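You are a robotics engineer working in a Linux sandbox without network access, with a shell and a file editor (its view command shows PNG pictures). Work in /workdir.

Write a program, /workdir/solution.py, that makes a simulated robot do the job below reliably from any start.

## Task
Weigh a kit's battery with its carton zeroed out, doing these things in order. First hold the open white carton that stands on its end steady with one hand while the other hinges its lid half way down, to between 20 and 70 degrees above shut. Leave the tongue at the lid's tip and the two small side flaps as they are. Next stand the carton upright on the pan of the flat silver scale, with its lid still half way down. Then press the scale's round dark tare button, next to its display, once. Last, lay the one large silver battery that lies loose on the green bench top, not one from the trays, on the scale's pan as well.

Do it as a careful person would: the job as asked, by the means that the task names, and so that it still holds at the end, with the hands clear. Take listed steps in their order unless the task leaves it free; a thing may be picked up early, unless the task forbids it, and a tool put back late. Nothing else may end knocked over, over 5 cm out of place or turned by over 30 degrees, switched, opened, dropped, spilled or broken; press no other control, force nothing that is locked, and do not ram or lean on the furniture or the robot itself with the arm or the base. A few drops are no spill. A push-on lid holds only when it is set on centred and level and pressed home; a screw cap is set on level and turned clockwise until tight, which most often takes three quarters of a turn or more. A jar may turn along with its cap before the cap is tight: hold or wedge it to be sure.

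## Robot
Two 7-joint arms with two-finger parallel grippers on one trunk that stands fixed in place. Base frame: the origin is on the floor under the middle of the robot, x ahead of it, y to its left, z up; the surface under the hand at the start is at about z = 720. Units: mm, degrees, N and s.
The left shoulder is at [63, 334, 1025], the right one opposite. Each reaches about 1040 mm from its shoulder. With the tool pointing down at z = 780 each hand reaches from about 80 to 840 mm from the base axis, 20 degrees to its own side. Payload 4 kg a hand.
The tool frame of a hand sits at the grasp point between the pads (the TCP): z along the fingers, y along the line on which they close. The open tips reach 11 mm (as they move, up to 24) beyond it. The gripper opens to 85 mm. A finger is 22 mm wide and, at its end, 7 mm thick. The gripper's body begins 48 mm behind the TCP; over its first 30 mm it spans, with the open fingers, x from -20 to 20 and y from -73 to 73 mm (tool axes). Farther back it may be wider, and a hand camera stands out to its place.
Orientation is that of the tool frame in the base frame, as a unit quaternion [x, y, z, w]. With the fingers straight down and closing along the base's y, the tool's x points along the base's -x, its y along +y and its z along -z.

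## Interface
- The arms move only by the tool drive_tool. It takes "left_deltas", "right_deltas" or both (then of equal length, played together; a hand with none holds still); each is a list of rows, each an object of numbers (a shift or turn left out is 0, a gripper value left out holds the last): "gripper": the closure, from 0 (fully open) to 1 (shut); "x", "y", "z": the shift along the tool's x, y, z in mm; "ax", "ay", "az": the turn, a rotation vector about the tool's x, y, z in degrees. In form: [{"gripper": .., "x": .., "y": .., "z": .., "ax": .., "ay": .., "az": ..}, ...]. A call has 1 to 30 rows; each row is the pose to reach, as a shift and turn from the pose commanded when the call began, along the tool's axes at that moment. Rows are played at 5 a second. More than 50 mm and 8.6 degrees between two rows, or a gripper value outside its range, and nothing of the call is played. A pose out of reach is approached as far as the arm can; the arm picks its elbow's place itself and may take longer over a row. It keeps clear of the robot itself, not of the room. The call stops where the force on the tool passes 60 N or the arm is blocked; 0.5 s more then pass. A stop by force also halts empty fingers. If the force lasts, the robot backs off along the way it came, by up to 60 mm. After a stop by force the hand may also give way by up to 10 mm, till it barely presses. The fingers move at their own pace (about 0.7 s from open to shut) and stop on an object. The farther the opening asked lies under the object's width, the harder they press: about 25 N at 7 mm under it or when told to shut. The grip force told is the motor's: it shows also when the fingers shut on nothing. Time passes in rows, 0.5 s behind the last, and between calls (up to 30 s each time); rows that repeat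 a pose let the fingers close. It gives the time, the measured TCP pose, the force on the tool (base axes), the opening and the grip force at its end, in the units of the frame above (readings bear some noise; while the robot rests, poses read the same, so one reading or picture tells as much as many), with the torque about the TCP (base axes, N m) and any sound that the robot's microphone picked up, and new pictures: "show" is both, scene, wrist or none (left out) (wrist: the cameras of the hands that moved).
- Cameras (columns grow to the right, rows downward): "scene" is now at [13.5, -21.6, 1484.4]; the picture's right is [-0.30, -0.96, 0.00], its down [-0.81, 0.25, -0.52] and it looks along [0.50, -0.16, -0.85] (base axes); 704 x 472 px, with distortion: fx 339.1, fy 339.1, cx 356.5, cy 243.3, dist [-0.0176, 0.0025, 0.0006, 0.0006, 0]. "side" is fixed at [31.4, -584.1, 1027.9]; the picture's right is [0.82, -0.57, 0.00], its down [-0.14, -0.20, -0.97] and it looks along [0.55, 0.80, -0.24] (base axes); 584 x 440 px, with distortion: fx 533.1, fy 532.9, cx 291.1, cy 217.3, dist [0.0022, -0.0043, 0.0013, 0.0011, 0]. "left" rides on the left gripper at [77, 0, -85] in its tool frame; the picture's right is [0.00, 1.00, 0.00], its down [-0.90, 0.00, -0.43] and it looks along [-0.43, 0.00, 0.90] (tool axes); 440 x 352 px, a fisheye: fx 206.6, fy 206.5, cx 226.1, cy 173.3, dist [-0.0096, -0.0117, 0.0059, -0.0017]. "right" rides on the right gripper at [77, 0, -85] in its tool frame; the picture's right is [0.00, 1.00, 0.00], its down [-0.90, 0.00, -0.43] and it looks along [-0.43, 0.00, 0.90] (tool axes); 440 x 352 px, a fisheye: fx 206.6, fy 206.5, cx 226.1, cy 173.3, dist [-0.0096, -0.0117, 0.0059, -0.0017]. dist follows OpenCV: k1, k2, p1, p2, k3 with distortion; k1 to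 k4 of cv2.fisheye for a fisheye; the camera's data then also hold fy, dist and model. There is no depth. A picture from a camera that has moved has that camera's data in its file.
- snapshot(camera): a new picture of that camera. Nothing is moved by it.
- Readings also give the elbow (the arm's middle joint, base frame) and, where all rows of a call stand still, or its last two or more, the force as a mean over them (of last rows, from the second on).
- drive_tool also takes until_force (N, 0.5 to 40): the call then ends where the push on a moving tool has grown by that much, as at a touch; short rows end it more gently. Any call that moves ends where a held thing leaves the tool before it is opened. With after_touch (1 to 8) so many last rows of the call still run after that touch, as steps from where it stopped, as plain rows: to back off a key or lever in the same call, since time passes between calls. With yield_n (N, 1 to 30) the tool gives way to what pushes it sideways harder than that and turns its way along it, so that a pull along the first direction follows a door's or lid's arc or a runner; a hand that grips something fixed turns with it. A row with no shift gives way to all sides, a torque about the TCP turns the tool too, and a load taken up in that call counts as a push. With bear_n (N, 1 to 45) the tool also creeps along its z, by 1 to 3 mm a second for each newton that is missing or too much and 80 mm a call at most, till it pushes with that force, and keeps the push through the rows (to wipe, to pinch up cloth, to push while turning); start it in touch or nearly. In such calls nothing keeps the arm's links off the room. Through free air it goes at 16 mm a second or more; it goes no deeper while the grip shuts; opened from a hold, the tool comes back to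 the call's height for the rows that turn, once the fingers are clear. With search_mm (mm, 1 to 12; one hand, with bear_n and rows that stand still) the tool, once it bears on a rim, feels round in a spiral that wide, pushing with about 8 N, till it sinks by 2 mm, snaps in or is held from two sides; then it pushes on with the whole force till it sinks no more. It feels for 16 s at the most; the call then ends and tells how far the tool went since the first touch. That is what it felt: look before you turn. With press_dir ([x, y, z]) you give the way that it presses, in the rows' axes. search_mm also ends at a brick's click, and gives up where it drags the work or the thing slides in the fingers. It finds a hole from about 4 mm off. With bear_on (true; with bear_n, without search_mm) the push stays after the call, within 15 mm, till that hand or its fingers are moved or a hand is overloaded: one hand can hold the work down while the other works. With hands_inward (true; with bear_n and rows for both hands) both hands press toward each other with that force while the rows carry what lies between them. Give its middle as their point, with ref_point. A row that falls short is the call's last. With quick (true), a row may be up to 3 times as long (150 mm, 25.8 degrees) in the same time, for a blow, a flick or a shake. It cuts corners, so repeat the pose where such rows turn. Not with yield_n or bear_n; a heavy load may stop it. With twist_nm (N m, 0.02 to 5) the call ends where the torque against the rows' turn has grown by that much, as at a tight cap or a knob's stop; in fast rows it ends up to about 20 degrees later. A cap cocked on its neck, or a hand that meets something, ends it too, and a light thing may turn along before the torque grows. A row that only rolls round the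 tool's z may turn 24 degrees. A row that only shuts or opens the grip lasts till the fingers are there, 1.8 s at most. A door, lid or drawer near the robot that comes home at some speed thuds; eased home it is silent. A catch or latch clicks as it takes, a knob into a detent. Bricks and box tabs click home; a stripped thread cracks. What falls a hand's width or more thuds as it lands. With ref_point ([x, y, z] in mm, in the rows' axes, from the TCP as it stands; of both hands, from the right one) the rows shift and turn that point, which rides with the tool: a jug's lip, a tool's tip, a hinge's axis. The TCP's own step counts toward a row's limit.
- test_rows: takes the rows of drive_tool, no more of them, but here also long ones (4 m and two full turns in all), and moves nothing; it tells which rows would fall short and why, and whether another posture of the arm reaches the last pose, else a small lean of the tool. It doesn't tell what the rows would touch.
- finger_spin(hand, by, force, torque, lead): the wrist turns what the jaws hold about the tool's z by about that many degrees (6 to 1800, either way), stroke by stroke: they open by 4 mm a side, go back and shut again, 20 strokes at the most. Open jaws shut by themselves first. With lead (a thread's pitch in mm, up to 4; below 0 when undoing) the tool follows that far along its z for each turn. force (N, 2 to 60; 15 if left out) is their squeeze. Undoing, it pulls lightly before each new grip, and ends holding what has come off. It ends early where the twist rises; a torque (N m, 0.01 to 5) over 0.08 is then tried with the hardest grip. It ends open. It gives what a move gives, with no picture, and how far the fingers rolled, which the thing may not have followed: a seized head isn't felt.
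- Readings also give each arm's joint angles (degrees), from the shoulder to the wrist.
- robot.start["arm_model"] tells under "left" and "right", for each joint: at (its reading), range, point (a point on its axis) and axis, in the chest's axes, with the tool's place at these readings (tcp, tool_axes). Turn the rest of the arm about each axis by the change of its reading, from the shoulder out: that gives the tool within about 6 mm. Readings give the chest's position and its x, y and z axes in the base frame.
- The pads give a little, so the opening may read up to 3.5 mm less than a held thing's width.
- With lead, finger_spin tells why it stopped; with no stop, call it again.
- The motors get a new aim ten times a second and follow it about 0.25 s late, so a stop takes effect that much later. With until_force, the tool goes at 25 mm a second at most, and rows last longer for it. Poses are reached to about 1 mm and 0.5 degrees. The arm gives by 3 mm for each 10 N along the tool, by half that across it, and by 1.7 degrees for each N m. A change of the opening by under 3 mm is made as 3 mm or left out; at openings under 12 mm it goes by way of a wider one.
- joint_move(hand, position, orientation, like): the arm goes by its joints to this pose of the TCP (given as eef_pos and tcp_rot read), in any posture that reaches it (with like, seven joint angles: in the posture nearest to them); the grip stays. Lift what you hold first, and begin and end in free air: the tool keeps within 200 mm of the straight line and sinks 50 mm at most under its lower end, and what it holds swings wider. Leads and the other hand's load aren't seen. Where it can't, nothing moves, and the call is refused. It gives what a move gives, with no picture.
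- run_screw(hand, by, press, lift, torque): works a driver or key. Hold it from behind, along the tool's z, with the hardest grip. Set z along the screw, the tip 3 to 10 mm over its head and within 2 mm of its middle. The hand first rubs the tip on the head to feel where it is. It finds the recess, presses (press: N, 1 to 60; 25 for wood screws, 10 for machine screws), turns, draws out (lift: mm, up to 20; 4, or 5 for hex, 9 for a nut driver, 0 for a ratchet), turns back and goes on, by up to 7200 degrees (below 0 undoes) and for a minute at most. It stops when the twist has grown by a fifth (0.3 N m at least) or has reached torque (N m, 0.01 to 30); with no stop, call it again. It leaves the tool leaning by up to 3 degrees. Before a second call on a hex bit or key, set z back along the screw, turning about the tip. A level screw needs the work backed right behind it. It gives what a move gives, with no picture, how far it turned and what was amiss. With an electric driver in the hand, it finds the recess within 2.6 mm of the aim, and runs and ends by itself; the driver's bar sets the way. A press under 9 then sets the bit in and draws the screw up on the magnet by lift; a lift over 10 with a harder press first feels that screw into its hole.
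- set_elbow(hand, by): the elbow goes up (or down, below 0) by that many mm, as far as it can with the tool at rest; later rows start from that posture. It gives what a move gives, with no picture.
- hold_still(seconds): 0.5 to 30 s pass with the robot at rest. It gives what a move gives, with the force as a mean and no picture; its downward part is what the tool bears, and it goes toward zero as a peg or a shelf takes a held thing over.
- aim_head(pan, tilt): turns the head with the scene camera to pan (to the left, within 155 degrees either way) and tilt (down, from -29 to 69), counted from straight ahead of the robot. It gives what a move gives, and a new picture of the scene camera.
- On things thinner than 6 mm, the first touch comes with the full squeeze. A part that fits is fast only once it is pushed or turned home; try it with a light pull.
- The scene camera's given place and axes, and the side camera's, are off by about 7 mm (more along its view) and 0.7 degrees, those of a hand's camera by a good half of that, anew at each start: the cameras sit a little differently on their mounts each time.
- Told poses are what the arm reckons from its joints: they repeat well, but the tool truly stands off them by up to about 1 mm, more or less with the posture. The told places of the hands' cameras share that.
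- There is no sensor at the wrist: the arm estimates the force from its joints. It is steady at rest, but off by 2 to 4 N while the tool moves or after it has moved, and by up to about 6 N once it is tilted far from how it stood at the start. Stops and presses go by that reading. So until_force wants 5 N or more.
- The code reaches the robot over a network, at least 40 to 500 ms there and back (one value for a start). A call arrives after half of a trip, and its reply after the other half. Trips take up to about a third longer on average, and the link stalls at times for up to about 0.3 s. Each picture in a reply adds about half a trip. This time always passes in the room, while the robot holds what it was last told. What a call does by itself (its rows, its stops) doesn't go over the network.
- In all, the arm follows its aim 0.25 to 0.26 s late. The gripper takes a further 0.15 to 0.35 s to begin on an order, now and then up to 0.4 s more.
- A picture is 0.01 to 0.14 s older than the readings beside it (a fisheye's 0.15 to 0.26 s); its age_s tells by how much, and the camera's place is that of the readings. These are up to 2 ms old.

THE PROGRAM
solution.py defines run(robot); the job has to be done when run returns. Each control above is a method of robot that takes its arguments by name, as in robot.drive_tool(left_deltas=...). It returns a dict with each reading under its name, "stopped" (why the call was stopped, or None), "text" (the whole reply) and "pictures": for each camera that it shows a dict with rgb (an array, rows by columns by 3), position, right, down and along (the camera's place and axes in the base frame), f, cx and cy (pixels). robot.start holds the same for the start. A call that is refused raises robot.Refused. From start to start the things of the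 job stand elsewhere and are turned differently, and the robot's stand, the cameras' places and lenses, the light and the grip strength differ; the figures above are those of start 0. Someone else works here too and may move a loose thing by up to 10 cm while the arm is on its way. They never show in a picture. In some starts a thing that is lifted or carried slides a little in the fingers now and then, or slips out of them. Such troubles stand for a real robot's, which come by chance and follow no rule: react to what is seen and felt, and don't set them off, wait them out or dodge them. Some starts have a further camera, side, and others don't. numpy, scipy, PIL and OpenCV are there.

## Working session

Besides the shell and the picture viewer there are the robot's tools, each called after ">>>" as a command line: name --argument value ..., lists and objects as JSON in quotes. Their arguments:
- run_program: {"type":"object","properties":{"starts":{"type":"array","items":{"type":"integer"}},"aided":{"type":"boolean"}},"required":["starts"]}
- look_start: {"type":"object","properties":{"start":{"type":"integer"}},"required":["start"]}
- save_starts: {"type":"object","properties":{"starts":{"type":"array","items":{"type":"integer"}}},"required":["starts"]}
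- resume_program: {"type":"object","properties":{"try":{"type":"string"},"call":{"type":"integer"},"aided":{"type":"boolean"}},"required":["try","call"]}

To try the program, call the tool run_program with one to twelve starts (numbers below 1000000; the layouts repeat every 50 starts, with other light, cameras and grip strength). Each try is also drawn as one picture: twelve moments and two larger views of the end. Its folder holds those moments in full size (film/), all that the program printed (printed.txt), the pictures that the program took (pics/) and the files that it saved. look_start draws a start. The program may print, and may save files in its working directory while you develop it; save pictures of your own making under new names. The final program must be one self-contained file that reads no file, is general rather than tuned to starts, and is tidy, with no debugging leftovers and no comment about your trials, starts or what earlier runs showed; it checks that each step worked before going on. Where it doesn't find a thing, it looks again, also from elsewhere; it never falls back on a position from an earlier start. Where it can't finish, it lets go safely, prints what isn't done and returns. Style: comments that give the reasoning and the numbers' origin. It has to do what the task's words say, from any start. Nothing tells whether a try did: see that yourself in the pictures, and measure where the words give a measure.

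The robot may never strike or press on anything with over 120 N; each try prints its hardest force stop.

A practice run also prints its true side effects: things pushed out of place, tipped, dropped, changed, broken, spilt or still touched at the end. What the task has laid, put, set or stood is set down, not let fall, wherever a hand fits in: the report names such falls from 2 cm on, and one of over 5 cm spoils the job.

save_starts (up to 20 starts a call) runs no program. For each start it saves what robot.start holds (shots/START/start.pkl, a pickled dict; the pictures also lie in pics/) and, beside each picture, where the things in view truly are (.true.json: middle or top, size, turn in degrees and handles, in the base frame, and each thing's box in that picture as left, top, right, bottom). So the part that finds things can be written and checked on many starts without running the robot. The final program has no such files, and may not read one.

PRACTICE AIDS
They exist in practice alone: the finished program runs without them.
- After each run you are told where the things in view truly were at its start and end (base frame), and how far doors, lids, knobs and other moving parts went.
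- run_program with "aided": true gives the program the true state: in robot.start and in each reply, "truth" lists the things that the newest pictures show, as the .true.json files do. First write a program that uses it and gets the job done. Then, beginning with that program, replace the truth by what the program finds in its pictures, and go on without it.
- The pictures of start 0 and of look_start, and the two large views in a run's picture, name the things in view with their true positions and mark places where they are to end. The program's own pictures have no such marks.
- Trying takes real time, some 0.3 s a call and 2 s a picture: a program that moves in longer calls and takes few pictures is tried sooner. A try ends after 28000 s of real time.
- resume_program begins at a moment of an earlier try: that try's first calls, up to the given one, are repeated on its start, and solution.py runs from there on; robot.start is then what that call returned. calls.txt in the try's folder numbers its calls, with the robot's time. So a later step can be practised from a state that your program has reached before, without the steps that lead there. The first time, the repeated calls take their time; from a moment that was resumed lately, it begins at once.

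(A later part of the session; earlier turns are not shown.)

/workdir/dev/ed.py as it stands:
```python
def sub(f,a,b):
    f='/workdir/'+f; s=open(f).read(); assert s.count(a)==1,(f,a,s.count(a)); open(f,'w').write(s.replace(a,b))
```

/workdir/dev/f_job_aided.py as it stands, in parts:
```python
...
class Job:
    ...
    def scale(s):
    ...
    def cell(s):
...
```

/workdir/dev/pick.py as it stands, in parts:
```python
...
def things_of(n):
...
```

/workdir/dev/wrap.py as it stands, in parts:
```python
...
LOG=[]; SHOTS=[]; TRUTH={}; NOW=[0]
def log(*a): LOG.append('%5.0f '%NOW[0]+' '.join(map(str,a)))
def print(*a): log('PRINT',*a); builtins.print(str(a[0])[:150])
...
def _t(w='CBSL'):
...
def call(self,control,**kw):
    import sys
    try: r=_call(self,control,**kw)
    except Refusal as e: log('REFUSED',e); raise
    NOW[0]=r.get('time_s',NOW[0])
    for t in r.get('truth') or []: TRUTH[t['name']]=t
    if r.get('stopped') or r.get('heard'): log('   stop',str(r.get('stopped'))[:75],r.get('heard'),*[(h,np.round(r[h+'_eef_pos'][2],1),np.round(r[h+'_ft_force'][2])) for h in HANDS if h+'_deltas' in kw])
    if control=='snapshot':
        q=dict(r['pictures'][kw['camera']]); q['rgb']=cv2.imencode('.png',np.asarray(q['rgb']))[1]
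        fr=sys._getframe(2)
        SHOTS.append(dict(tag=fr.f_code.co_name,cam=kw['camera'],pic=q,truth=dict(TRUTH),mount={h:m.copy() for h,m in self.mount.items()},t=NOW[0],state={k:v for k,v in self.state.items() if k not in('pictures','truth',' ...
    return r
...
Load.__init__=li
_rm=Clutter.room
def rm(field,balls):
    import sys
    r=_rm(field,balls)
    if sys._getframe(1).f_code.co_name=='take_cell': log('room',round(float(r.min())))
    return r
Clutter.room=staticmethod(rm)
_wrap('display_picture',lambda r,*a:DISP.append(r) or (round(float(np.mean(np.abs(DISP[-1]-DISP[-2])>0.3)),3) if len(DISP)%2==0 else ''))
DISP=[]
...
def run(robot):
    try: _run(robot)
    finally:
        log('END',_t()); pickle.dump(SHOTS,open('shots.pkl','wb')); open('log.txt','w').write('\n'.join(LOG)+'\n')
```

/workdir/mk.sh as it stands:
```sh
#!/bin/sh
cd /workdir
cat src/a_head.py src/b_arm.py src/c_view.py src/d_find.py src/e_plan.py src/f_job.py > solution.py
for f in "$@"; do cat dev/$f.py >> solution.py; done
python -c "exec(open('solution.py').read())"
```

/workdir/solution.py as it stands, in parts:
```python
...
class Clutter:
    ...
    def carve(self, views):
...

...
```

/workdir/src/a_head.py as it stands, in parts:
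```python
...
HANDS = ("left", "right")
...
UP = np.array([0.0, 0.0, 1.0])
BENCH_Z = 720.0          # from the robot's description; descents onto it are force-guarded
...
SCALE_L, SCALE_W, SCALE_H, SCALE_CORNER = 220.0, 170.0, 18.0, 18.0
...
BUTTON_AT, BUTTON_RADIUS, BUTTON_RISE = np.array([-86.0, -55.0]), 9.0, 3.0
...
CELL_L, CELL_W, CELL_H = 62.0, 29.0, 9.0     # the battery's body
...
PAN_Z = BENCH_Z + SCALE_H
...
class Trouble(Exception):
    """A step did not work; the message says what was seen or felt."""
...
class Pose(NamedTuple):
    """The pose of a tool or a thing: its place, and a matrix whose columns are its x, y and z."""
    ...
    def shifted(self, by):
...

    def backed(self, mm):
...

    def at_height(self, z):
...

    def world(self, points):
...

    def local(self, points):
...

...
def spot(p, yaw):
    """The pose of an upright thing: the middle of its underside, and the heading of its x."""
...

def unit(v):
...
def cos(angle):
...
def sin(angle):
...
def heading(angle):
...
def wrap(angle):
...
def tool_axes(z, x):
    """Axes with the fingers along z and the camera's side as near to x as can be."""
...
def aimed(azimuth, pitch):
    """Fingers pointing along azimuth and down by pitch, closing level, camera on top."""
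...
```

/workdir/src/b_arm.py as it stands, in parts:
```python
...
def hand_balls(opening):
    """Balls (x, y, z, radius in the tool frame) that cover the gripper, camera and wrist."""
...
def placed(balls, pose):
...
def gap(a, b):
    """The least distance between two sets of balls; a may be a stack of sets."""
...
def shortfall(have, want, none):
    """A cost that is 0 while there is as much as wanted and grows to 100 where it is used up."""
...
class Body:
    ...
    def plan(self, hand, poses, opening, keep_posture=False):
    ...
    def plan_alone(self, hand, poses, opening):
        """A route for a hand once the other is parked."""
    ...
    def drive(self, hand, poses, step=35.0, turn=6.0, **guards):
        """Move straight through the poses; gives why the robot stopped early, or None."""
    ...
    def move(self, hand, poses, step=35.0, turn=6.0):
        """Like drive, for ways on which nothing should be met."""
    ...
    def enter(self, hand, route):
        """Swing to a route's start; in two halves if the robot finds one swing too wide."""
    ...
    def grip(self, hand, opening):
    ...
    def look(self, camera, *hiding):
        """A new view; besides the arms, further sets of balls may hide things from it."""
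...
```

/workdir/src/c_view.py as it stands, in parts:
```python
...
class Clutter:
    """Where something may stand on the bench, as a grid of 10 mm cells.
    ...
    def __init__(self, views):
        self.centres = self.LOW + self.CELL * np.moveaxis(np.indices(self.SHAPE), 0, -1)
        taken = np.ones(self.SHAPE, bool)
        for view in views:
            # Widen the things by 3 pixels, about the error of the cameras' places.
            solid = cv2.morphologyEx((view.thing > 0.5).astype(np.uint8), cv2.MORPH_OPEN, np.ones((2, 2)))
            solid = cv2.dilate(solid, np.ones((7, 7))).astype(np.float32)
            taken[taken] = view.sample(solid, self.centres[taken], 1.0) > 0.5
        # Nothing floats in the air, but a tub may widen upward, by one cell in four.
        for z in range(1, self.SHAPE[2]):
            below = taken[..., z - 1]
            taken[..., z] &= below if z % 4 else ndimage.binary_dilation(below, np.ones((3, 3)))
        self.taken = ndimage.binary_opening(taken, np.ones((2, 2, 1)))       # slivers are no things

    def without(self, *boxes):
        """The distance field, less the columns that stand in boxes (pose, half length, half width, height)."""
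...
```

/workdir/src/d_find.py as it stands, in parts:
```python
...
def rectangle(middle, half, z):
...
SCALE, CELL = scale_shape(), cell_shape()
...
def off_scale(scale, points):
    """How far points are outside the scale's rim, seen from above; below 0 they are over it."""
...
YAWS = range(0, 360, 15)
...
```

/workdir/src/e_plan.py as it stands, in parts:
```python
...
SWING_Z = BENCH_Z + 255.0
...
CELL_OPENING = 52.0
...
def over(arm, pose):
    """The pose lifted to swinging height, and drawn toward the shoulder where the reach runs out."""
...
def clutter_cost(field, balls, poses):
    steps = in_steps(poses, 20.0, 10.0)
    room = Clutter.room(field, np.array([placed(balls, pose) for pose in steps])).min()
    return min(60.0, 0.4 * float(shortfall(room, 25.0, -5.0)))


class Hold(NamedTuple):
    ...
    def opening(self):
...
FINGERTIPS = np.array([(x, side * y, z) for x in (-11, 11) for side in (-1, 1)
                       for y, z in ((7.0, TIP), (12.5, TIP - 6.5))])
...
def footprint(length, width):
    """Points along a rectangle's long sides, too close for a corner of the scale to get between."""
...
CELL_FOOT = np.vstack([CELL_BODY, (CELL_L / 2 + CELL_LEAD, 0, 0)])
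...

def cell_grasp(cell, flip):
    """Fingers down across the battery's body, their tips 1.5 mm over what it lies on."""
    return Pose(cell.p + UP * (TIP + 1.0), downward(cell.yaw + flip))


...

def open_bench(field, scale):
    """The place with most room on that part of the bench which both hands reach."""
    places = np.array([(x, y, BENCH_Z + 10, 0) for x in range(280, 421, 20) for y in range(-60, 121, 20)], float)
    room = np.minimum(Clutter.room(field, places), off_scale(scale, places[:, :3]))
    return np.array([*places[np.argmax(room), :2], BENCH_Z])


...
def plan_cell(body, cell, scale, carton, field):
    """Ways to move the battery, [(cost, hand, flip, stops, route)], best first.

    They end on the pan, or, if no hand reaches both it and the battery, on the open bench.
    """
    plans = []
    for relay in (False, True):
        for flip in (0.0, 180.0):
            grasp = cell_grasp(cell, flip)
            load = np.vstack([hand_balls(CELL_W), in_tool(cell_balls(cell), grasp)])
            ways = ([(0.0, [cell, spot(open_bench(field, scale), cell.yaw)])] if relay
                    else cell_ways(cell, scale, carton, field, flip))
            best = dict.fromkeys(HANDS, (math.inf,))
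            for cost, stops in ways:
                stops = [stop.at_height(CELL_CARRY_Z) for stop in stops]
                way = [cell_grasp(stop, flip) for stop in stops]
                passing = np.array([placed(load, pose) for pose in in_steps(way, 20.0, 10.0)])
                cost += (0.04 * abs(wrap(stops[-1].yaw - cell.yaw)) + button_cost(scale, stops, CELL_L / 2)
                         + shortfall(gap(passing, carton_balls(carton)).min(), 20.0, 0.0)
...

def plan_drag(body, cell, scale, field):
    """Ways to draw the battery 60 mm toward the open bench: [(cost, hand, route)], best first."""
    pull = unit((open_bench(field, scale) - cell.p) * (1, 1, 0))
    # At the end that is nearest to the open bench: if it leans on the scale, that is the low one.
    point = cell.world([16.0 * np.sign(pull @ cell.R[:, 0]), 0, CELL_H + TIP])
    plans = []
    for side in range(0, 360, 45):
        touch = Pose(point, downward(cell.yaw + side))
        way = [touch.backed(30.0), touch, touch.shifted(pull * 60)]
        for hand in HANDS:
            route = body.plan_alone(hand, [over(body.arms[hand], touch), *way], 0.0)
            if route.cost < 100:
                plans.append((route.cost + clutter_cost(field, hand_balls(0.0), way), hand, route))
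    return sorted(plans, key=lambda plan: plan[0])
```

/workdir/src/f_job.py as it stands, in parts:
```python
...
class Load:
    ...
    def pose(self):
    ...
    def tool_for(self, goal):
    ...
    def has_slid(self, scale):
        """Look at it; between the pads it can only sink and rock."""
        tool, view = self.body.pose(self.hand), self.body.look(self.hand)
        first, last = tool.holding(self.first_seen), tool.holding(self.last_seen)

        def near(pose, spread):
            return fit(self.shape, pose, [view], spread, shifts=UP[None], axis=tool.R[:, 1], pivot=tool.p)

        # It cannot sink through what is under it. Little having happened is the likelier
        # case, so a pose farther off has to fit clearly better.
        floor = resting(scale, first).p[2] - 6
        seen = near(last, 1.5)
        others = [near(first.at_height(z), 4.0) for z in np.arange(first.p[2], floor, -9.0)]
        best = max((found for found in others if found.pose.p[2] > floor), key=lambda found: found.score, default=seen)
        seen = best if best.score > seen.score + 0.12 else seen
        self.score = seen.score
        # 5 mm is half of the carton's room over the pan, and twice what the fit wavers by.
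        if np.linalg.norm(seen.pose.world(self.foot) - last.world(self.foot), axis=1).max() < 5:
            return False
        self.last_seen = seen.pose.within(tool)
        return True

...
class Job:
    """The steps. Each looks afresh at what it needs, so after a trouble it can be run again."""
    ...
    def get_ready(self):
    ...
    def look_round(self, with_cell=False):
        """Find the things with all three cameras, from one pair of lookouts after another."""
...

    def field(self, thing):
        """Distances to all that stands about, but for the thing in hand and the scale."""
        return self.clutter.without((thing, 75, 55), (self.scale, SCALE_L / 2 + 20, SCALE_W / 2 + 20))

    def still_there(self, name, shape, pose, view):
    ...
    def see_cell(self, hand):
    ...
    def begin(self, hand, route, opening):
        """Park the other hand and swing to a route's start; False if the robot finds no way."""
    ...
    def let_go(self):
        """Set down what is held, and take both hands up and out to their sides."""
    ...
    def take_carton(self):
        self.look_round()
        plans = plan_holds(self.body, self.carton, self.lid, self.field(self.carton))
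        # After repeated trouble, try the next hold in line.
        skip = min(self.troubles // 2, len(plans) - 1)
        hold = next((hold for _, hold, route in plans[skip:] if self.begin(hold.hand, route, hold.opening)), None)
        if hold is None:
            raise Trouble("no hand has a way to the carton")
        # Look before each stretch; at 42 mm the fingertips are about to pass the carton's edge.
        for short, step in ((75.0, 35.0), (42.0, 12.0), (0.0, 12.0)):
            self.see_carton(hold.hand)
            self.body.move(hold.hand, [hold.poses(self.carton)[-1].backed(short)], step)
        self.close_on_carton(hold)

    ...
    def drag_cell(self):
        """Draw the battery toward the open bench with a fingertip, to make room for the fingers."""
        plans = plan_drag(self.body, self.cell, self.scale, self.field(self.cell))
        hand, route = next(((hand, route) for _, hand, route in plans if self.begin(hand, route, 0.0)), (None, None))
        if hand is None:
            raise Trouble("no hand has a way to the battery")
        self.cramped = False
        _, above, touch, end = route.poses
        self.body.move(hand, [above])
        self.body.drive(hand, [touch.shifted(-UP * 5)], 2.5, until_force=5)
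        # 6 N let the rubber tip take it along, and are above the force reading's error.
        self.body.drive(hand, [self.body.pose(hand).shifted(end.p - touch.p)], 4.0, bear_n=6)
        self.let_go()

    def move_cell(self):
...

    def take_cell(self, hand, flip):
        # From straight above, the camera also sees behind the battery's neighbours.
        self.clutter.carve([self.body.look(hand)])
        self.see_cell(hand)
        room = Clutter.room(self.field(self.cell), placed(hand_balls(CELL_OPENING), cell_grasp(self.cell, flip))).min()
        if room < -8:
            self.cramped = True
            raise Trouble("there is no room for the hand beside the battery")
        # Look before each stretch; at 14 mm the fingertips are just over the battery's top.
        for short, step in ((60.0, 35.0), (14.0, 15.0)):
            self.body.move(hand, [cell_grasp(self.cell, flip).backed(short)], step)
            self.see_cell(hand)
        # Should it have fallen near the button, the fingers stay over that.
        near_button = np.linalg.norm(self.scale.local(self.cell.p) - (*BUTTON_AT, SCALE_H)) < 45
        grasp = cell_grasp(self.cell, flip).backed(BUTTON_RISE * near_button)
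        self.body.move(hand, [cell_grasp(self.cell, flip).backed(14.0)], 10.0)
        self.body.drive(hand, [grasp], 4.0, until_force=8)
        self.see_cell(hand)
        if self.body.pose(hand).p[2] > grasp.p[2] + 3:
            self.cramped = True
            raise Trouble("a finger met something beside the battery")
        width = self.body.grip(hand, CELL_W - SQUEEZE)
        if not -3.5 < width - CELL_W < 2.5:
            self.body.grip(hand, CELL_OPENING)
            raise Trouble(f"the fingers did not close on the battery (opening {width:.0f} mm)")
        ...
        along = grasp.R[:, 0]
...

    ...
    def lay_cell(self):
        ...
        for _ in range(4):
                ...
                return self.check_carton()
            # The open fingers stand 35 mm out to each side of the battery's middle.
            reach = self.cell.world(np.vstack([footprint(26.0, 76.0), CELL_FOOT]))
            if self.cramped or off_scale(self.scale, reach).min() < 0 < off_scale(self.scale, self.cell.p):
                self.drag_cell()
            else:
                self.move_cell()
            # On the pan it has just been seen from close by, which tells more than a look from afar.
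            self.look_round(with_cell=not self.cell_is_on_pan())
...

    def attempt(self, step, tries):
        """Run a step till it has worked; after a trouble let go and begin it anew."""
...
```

```bash
cd /workdir; cat > /tmp/e.py <<'EOF'
exec(open('/workdir/dev/ed.py').read())
sub('src/c_view.py','''        self.taken = ndimage.binary_opening(taken, np.ones((2, 2, 1)))       # slivers are no things
''','''        # The floor before the bench is not green either, and from over the bench it hides up
        # to 50 mm of air. Only its lowest layer is kept: a kerb that loads are not to cross.
        edge = np.argmax(taken[..., 0].mean(axis=1) < 0.7)
        taken[:edge + 5, :, 1:] = False
        self.taken = ndimage.binary_opening(taken, np.ones((2, 2, 1)))       # slivers are no things
''')
sub('src/e_plan.py','''    return min(60.0, 0.4 * float(shortfall(room, 25.0, -5.0)))
''','''    return min(120.0, 0.4 * float(shortfall(room, 25.0, -5.0)))
''')
sub('src/e_plan.py','''def open_bench(field, scale):
    """The place with most room on that part of the bench which both hands reach."""
    places = np.array([(x, y, BENCH_Z + 10, 0) for x in range(280, 421, 20) for y in range(-60, 121, 20)], float)
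    room = np.minimum(Clutter.room(field, places), off_scale(scale, places[:, :3]))
    return np.array([*places[np.argmax(room), :2], BENCH_Z])
''','''def most_open(field, scale, places):
    """Of these places on the bench, the one that is farthest from all things."""
    room = np.minimum(Clutter.room(field, np.pad(places + UP * 10, ((0, 0), (0, 1)))), off_scale(scale, places))
    return places[np.argmax(room)]


# The part of the bench that both hands reach with ease.
MIDDLE_BENCH = np.array([(x, y, BENCH_Z) for x in range(280, 421, 20) for y in range(-60, 121, 20)])


def has_room(cell, flip, scale, field):
    """Whether the open hand fits down over the battery."""
    if off_scale(scale, cell.p) < -10:
        return True
    # The open fingers stand 38 mm out to each side; the map may be 10 mm too hopeful.
    reach = cell.world(np.vstack([footprint(26.0, 76.0), CELL_FOOT]))
    hand = placed(hand_balls(CELL_OPENING), cell_grasp(cell, flip))
    return off_scale(scale, reach).min() > 0 and Clutter.room(field, hand).min() > 10
''')
sub('src/e_plan.py','''        for flip in (0.0, 180.0):
            grasp = cell_grasp(cell, flip)
''','''        for flip in (flip for flip in FLIPS if has_room(cell, flip, scale, field)):
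            grasp = cell_grasp(cell, flip)
''')
sub('src/e_plan.py','spot(open_bench(field, scale), cell.yaw)','spot(most_open(field, scale, MIDDLE_BENCH), cell.yaw)')
sub('src/e_plan.py','''def cell_grasp(cell, flip):
''','''FLIPS = (0.0, 180.0)     # the hand's camera is over the battery's lead, or over its plain end


def cell_grasp(cell, flip):
''')
s=open('/workdir/src/e_plan.py').read()
s=s[:s.index('def plan_drag')]+'''def plan_drag(body, cell, scale, field):
    """Ways to draw the battery off its neighbours with the shut fingers: [(cost, hand, route)], best first."""
    # The open hand stands out by 55 mm more than the battery's side does.
    start = cell.at_height(BENCH_Z)
    pull = most_open(field, scale, start.p + 75.0 * heading(np.array(YAWS))) - start.p
    # Toward the end that goes first: if it leans on the scale, that is the low one.
    point = start.world([16.0 * unit(pull) @ cell.R[:, 0], 0, CELL_H])
    plans = []
    # Leaning toward the pull takes the wrist away from what the battery lies against.
    for lean, side in ((lean, side) for lean in (15.0, 30.0) for side in range(0, 360, 45)):
        R = tool_axes(-UP * cos(lean) - unit(pull) * sin(lean), heading(spot([0, 0, 0], side).yaw) @ tool_axes(UP, pull).T)
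        tips = FINGERTIPS @ R.T
        touch = Pose(point - np.average(tips, axis=0, weights=np.exp(-tips[:, 2])), R)
        way = [touch.shifted(pull / 3 + UP * 60), touch.shifted(UP * 25), touch, touch.shifted(pull)]
        # The fingers are meant to get close; all above them has to stay clear.
        balls = hand_balls(0.0)[hand_balls(0.0)[:, 2] < -30]
        cost = clutter_cost(field, balls, way) + shortfall(gap(placed(balls, touch), scale_balls(scale)), 10.0, -10.0)
        for hand in HANDS:
            route = body.plan_alone(hand, [over(body.arms[hand], way[0]), *way], 0.0)
            if route.cost < 100 and cost < 100:
                plans.append((route.cost + cost, hand, route))
    return sorted(plans, key=lambda plan: plan[0])


'''
open('/workdir/src/e_plan.py','w').write(s)
EOF
python /tmp/e.py; tail -c 300 src/d_find.py | od -c | tail -3
```

```text
0000420   ,       r   o   u   g   h       +       1   )   ,       k   e
0000440   y   =   s   c   o   r   e   )   )  \n  \n  \n
0000454
```

```bash
cd /workdir; cat > /tmp/e.py <<'EOF'
exec(open('/workdir/dev/ed.py').read())
s=open('/workdir/src/e_plan.py').read()
s=s[:s.index('def plan_drag')]+'''def plan_drag(body, cell, scale, field):
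    """Ways to draw the battery off its neighbours with the shut fingers: [(cost, hand, route)], best first."""
    # The open hand stands out by 55 mm more than the battery's side does.
    start = cell.at_height(BENCH_Z)
    pull = most_open(field, scale, start.p + 75.0 * heading(np.array(YAWS))) - start.p
    # Toward the end that goes first: if it leans on the scale, that is the low one.
    point = start.world([16.0 * unit(pull) @ cell.R[:, 0], 0, CELL_H])
    # The fingers are meant to get close; all above them has to stay clear.
    balls = np.array([ball for ball in hand_balls(0.0) if ball[2] < -30])
    plans = []
    # Leaning toward the pull takes the wrist away from what the battery lies against.
    for lean, side in ((lean, side) for lean in (15.0, 30.0) for side in range(0, 360, 45)):
        R = tool_axes(-UP * cos(lean) - unit(pull) * sin(lean), heading(side))
        tips = FINGERTIPS @ R.T
        touch = Pose(point - np.average(tips, axis=0, weights=np.exp(-tips[:, 2])), R)
        way = [touch.shifted(pull / 2 + UP * 70), touch.shifted(UP * 25), touch, touch.shifted(pull)]
        cost = clutter_cost(field, balls, way)
        for hand in HANDS if cost < 100 else ():
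            route = body.plan_alone(hand, [over(body.arms[hand], way[0]), *way], 0.0)
            if route.cost < 100:
                plans.append((route.cost + cost, hand, route))
    return sorted(plans, key=lambda plan: plan[0])


'''
open('/workdir/src/e_plan.py','w').write(s)
sub('src/f_job.py','''    def field(self, thing):
        """Distances to all that stands about, but for the thing in hand and the scale."""
        return self.clutter.without((thing, 75, 55), (self.scale, SCALE_L / 2 + 20, SCALE_W / 2 + 20))
''','''    def carton_field(self):
        """Distances to all but the carton and the scale, each with the air that it hides from the cameras."""
        return self.clutter.without((self.carton, 75, 55, math.inf), (self.scale, 130, 105, math.inf))

    def cell_field(self):
        """Likewise for the battery, which hides little air: what is higher beside it is a neighbour."""
        return self.clutter.without((self.cell, 85, 45, 60), (self.scale, 130, 105, math.inf))
''')
s=open('/workdir/src/f_job.py').read()
s=s.replace('self.field(self.carton)','self.carton_field()').replace('self.field(self.cell)','self.cell_field()')
open('/workdir/src/f_job.py','w').write(s)
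sub('src/f_job.py','''        _, above, touch, end = route.poses
        self.body.move(hand, [above])
        self.body.drive(hand, [touch.shifted(-UP * 5)], 2.5, until_force=5)
        # 6 N let the rubber tip take it along, and are above the force reading's error.
        self.body.drive(hand, [self.body.pose(hand).shifted(end.p - touch.p)], 4.0, bear_n=6)
        self.let_go()
''','''        _, high, above, touch, end = route.poses
        self.body.move(hand, [high])
        if self.body.drive(hand, [above], 5.0, until_force=10):
            raise Trouble("the hand met something on its way to the battery")
        self.body.drive(hand, [touch.shifted(-UP * 6)], 2.0, until_force=5)
        # 8 N let the rubber tip take it along, and are twice the force reading's error.
        self.body.drive(hand, [self.body.pose(hand).shifted(end.p - touch.p)], 4.0,
                        bear_n=8, press_dir=(-UP @ touch.R).tolist())
        self.let_go()
''')
sub('src/f_job.py','''        # From straight above, the camera also sees behind the battery's neighbours.
        self.clutter.carve([self.body.look(hand)])
        self.see_cell(hand)
        room = Clutter.room(self.cell_field(), placed(hand_balls(CELL_OPENING), cell_grasp(self.cell, flip))).min()
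        if room < -8:
            self.cramped = True
            raise Trouble("there is no room for the hand beside the battery")
        # Look before each stretch; at 14 mm the fingertips are just over the battery's top.
        for short, step in ((60.0, 35.0), (14.0, 15.0)):
            self.body.move(hand, [cell_grasp(self.cell, flip).backed(short)], step)
            self.see_cell(hand)
        # Should it have fallen near the button, the fingers stay over that.
        near_button = np.linalg.norm(self.scale.local(self.cell.p) - (*BUTTON_AT, SCALE_H)) < 45
        grasp = cell_grasp(self.cell, flip).backed(BUTTON_RISE * near_button)
        self.body.move(hand, [cell_grasp(self.cell, flip).backed(14.0)], 10.0)
        self.body.drive(hand, [grasp], 4.0, until_force=8)
        self.see_cell(hand)
        if self.body.pose(hand).p[2] > grasp.p[2] + 3:
            self.cramped = True
            raise Trouble("a finger met something beside the battery")
''','''        # Look before each stretch. At 100 mm the fingertips are about to dip between the
        # neighbours, and at 14 mm they are just over the battery's top.
        self.see_cell(hand)
        self.body.move(hand, [cell_grasp(self.cell, flip).backed(100.0)])
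        self.see_cell(hand)
        self.lower_to_cell(hand, cell_grasp(self.cell, flip).backed(14.0))
        # Should it have fallen near the button, the fingers stay over that.
        near_button = np.linalg.norm(self.scale.local(self.cell.p) - (*BUTTON_AT, SCALE_H)) < 45
        grasp = cell_grasp(self.cell, flip).backed(BUTTON_RISE * near_button)
        self.body.move(hand, [cell_grasp(self.cell, flip).backed(14.0)], 10.0)
        self.lower_to_cell(hand, grasp)
''')
sub('src/f_job.py','''    def take_cell(self, hand, flip):
''','''    def lower_to_cell(self, hand, pose):
        self.body.drive(hand, [pose], 5.0, until_force=8)
        self.see_cell(hand)
        if self.body.pose(hand).p[2] > pose.p[2] + 3:
            self.cramped = True
            raise Trouble("the hand met something beside the battery")

    def take_cell(self, hand, flip):
''')
sub('src/f_job.py','''            # The open fingers stand 35 mm out to each side of the battery's middle.
            reach = self.cell.world(np.vstack([footprint(26.0, 76.0), CELL_FOOT]))
            if self.cramped or off_scale(self.scale, reach).min() < 0 < off_scale(self.scale, self.cell.p):
                self.drag_cell()
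            else:
                self.move_cell()
''','''            free = not self.cramped and any(has_room(self.cell, flip, self.scale, self.cell_field()) for flip in FLIPS)
            if free or lies_on_scale(self.cell, self.scale):
                self.move_cell()
            else:
                self.drag_cell()
''')
sub('src/e_plan.py','''def has_room(cell, flip, scale, field):
    """Whether the open hand fits down over the battery."""
    if off_scale(scale, cell.p) < -10:
''','''def lies_on_scale(cell, scale):
    """With its middle nearer to the rim than its place is known, it may just as well lean on it."""
    return off_scale(scale, cell.p) < -8


def has_room(cell, flip, scale, field):
    """Whether the open hand fits down over the battery."""
    if lies_on_scale(cell, scale):
''')
sub('src/f_job.py','''        # 5 mm is half of the carton's room over the pan, and twice what the fit wavers by.
        if np.linalg.norm(seen.pose.world(self.foot) - last.world(self.foot), axis=1).max() < 5:
''','''        # Half of its room over the pan, which is twice what the fit wavers by.
        limit = 9.0 if self.shape is CELL else 5.0
        if np.linalg.norm(seen.pose.world(self.foot) - last.world(self.foot), axis=1).max() < limit:
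''')
sub('dev/wrap.py','''_rm=Clutter.room
def rm(field,balls):
    import sys
    r=_rm(field,balls)
    if sys._getframe(1).f_code.co_name=='take_cell': log('room',round(float(r.min())))
    return r
Clutter.room=staticmethod(rm)
''','''_hr=has_room
def has_room(cell,flip,scale,field):
    r=_hr(cell,flip,scale,field); b=placed(hand_balls(CELL_OPENING),cell_grasp(cell,flip)); log('room',flip,r,round(float(Clutter.room(field,b).min())),true_room(b)); return r
OBST=('rubber stamp','clear kit tub','kit tub lid','sealed kit carton','ink pad','parts scoop','tape dispenser')
def true_room(balls):
    best=(999,'')
    for t in TRUTH.values():
        if t.get('size') and len(t['size'])==3 and 'centre' in t and not any(w in t['name'] for w in('bar-marked','large battery','packing scale','lot card')):
            P=spot(t['centre'],t.get('yaw') or 0); d=(np.linalg.norm(np.maximum(np.abs(P.local(balls[...,:3]))-np.array(t['size'])/2,0),axis=-1)-balls[...,3]).min()
            best=min(best,(round(float(d)),t['name']))
    return best
CLOSE=[(999,)]
''')
sub('dev/wrap.py','''    if control=='snapshot':
''','''    if control in('drive_tool','joint_move'):
        for h in HANDS:
            tr=true_room(placed(hand_balls(self.opening(h)),self.pose(h))); CLOSE[0]=min(CLOSE[0],(*tr,h,round(NOW[0])))
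    if control=='snapshot':
''')
sub('dev/wrap.py',"log('END',_t());","log('END',_t(),'closest',CLOSE[0]);")
EOF
python /tmp/e.py && ./mk.sh wrap; grep -n "open_bench" src/*
```

```text
(no output)
```

```bash
cd /workdir; python - <<'EOF'
exec(open('dev/pick.py').read())
keys={}
for n in range(30):
    if not os.path.exists(f'shots/{n}/start.pkl'): continue
    T={t['name']:t for t in things_of(n)}
    keys[n]=(T['large battery']['centre'][:2],T['packing scale']['centre'][:2],T['bar-marked carton']['centre'][:2])
    print(n,keys[n],[ (k.split()[-1],T[k]['centre'][:2]) for k in ('clear kit tub',) if k in T])
EOF
cat > dev/prov.py <<'EOF'

# ---- provoke awkward battery places
CASES={}
def provoke(job,case):
    b=job.body; S=job.scale; T=TRUTH
    job.look_round(with_cell=True); S=job.scale
    def front(name): t=T[name]; P=spot(t['centre'],t['yaw']); return P.world(rectangle((0,0),np.array(t['size'][:2])/2,0))[:,0].min(), t['centre'][1]
    push=None; yaw=90.0; z=BENCH_Z
    if case=='tub': x,y=front('clear kit tub'); y+=30; push=x-20
    if case=='tubcorner': x,y=front('clear kit tub'); y+=100; push=x-18
    if case=='stamp': x,y=front('rubber stamp'); push=x-20
    if case=='rim': x,y=front('packing scale'); y+=20; push=x-19
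    if case=='pad': x,y=front('ink pad'); push=x-19
    if push: x=push-75
    if case=='lean': x,y=front('packing scale'); x-=8; y+=30; yaw=180.0; z=PAN_Z
    if case=='lean2': x,y=front('packing scale'); x-=5; y+=40; yaw=40.0; z=PAN_Z
    if case=='deck': x,y=front('packing scale'); x+=25; y-=5; yaw=90.0; z=PAN_Z
    if case=='relay': x,y,yaw=job.cell.p[0],-300,job.cell.yaw
    plans=plan_cell(b,job.cell,S,job.carton,job.cell_field())
    best=None
    for hand in HANDS:
        for flip in FLIPS:
            for yw in ((yaw,yaw+180) if push else (yaw,)):
                g=cell_grasp(job.cell,flip); goal=spot([x,y,z],yw); e=cell_grasp(goal,flip)
                r=b.plan_alone(hand,[over(b.arms[hand],g),g,g.at_height(900),e.at_height(900),e],52)
                if best is None or r.cost<best[0]: best=(r.cost,hand,flip,goal,r)
    _,hand,flip,goal,r=best
    job.begin(hand,r,CELL_OPENING); job.take_cell(hand,flip)
    e=job.load.tool_for(goal)
    b.move(hand,[b.pose(hand).at_height(900),e.at_height(900),e.shifted(UP*20)]); b.move(hand,[e.shifted(UP*1)],5.0); b.grip(hand,50); job.load=None
    b.move(hand,[e.backed(80)])
    if push:
        b.grip(hand,0); R=aimed(0,50); tip=np.array([x-40,y,BENCH_Z+3]); tips=FINGERTIPS@R.T
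        p=Pose(tip-[tips[:,0].max(),0,tips[:,2].min()],R); q=p.shifted(np.array([push-14.5-tip[0],0,0]))
        b.move(hand,[over(b.arms[hand],e)]); b.enter(hand,b.plan(hand,[p.at_height(SWING_Z),p,q],0)); b.move(hand,[p.shifted(UP*30)]); b.move(hand,[p,q,p],6.0)
    job.let_go(); b.grip(hand,85); log('PROVOKED',case,_t())
def run(robot):
    try:
        t={t['name']:t for t in robot.start['truth']}; TRUTH.update(t)
        c=t['large battery']['centre']; case=min(CASES.items(),key=lambda kv:np.hypot(kv[0][0]-c[0],kv[0][1]-c[1]))[1]
        job=Job(robot); job.get_ready(); Job.check_carton=lambda s:None
        def p(): provoke(job,case)
        job.attempt(p,3); CLOSE[0]=(999,)
        if case=='relay':
            global cell_ways
            cw=cell_ways
            def cell_ways(cell,*a): return cw(cell,*a) if cell.p[1]>-200 else []
        print(case,job.attempt(job.lay_cell,6))
    finally:
        log('END',_t(),'closest',CLOSE[0]); pickle.dump(SHOTS,open('shots.pkl','wb')); open('log.txt','w').write('\n'.join(LOG)+'\n')
EOF
```

```text
Traceback (most recent call last):
  File "<stdin>", line 6, in <module>
KeyError: 'packing scale'
```

```bash
cd /workdir; python - <<'EOF'
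exec(open('dev/pick.py').read())
for n in range(30):
    if not os.path.exists(f'shots/{n}/start.pkl'): continue
    T={t['name']:t for t in things_of(n)}
    print(n,[(k.split()[-1],T[k].get('centre',T[k].get('top'))[:2]) for k in ('large battery','bar-marked carton','packing scale pan','clear kit tub') if k in T])
EOF
```

```text
0 [('battery', [242.0, -103.0]), ('carton', [408.0, 95.0]), ('pan', [618.0, 130.0]), ('tub', [560.0, -335.0])]
1 [('battery', [341.0, -131.0]), ('carton', [401.0, 59.0]), ('pan', [618.0, 80.0]), ('tub', [560.0, -385.0])]
2 [('battery', [383.0, -146.0]), ('carton', [464.0, 21.0]), ('pan', [668.0, 180.0]), ('tub', [610.0, -285.0])]
3 [('battery', [429.0, -215.0]), ('carton', [438.0, 10.0]), ('pan', [618.0, 130.0]), ('tub', [560.0, -335.0])]
4 [('battery', [492.0, -115.0]), ('carton', [470.0, 4.0]), ('pan', [668.0, 80.0])]
5 [('battery', [335.0, -121.0]), ('carton', [418.0, 7.0]), ('pan', [668.0, 130.0]), ('tub', [610.0, -335.0])]
6 [('battery', [436.0, -130.0]), ('carton', [399.0, -27.0]), ('pan', [618.0, 130.0]), ('tub', [560.0, -335.0])]
7 [('battery', [275.0, -22.0]), ('carton', [440.0, 165.0]), ('pan', [618.0, 180.0]), ('tub', [560.0, -285.0])]
8 [('battery', [320.0, 69.0]), ('carton', [427.0, 128.0]), ('pan', [618.0, 180.0]), ('tub', [560.0, -285.0])]
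9 [('battery', [366.0, -2.0]), ('carton', [488.0, 154.0]), ('pan', [668.0, 180.0]), ('tub', [610.0, -285.0])]
10 [('battery', [414.0, -242.0]), ('carton', [481.0, 58.0]), ('pan', [668.0, 130.0]), ('tub', [610.0, -335.0])]
11 [('battery', [357.0, -116.0]), ('carton', [479.0, 12.0]), ('pan', [718.0, 130.0]), ('tub', [660.0, -335.0])]
12 [('battery', [413.0, -144.0]), ('carton', [402.0, 68.0]), ('pan', [618.0, 130.0]), ('tub', [560.0, -335.0])]
13 [('battery', [424.0, 35.0]), ('carton', [370.0, 100.0]), ('pan', [618.0, 130.0]), ('tub', [560.0, -335.0])]
14 [('battery', [222.0, 52.0]), ('carton', [381.0, 97.0]), ('pan', [618.0, 180.0]), ('tub', [560.0, -285.0])]
15 [('battery', [279.0, -187.0]), ('carton', [373.0, 37.0]), ('pan', [618.0, 130.0]), ('tub', [560.0, -335.0])]
16 [('battery', [420.0, -208.0]), ('carton', [360.0, -11.0]), ('pan', [618.0, 130.0]), ('tub', [560.0, -335.0])]
17 [('battery', [328.0, -161.0]), ('carton', [483.0, 152.0]), ('pan', [668.0, 180.0]), ('tub', [610.0, -285.0])]
18 [('battery', [233.0, -220.0]), ('carton', [440.0, 62.0]), ('pan', [618.0, 80.0])]
19 [('battery', [351.0, -197.0]), ('carton', [498.0, 203.0]), ('pan', [718.0, 230.0]), ('tub', [660.0, -235.0])]
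20 [('battery', [330.0, -115.0]), ('carton', [384.0, 20.0]), ('pan', [618.0, 130.0]), ('tub', [560.0, -335.0])]
21 [('battery', [273.0, -175.0]), ('carton', [366.0, 23.0]), ('pan', [618.0, 130.0]), ('tub', [560.0, -335.0])]
22 [('battery', [318.0, 89.0]), ('carton', [489.0, 130.0]), ('pan', [668.0, 180.0]), ('tub', [610.0, -285.0])]
23 [('battery', [273.0, 10.0]), ('carton', [420.0, 109.0]), ('pan', [618.0, 180.0]), ('tub', [560.0, -285.0])]
24 [('battery', [386.0, -159.0]), ('carton', [514.0, 25.0]), ('pan', [718.0, 130.0]), ('tub', [660.0, -335.0])]
25 [('battery', [396.0, -24.0]), ('carton', [454.0, 80.0]), ('pan', [668.0, 130.0]), ('tub', [610.0, -335.0])]
26 [('battery', [237.0, 15.0]), ('carton', [403.0, 78.0]), ('pan', [618.0, 130.0]), ('tub', [560.0, -335.0])]
27 [('battery', [255.0, -132.0]), ('carton', [415.0, 145.0]), ('pan', [618.0, 180.0])]
28 [('battery', [451.0, -163.0]), ('carton', [394.0, 46.0]), ('pan', [618.0, 130.0]), ('tub', [560.0, -335.0])]
29 [('battery', [490.0, -76.0]), ('carton', [449.0, 39.0]), ('pan', [668.0, 80.0]), ('tub', [610.0, -385.0])]
```

```bash
cd /workdir; python - <<'EOF'
exec(open('dev/ed.py').read())
sub('dev/prov.py','CASES={}',"CASES={(383,-146):'tub',(413,-144):'tubcorner',(328,-161):'stamp',(386,-159):'rim',(351,-197):'pad',(330,-115):'lean',(279,-187):'lean2',(420,-208):'deck',(273,-175):'relay'}")
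EOF
./mk.sh wrap prov
```

```text
(no output)
```

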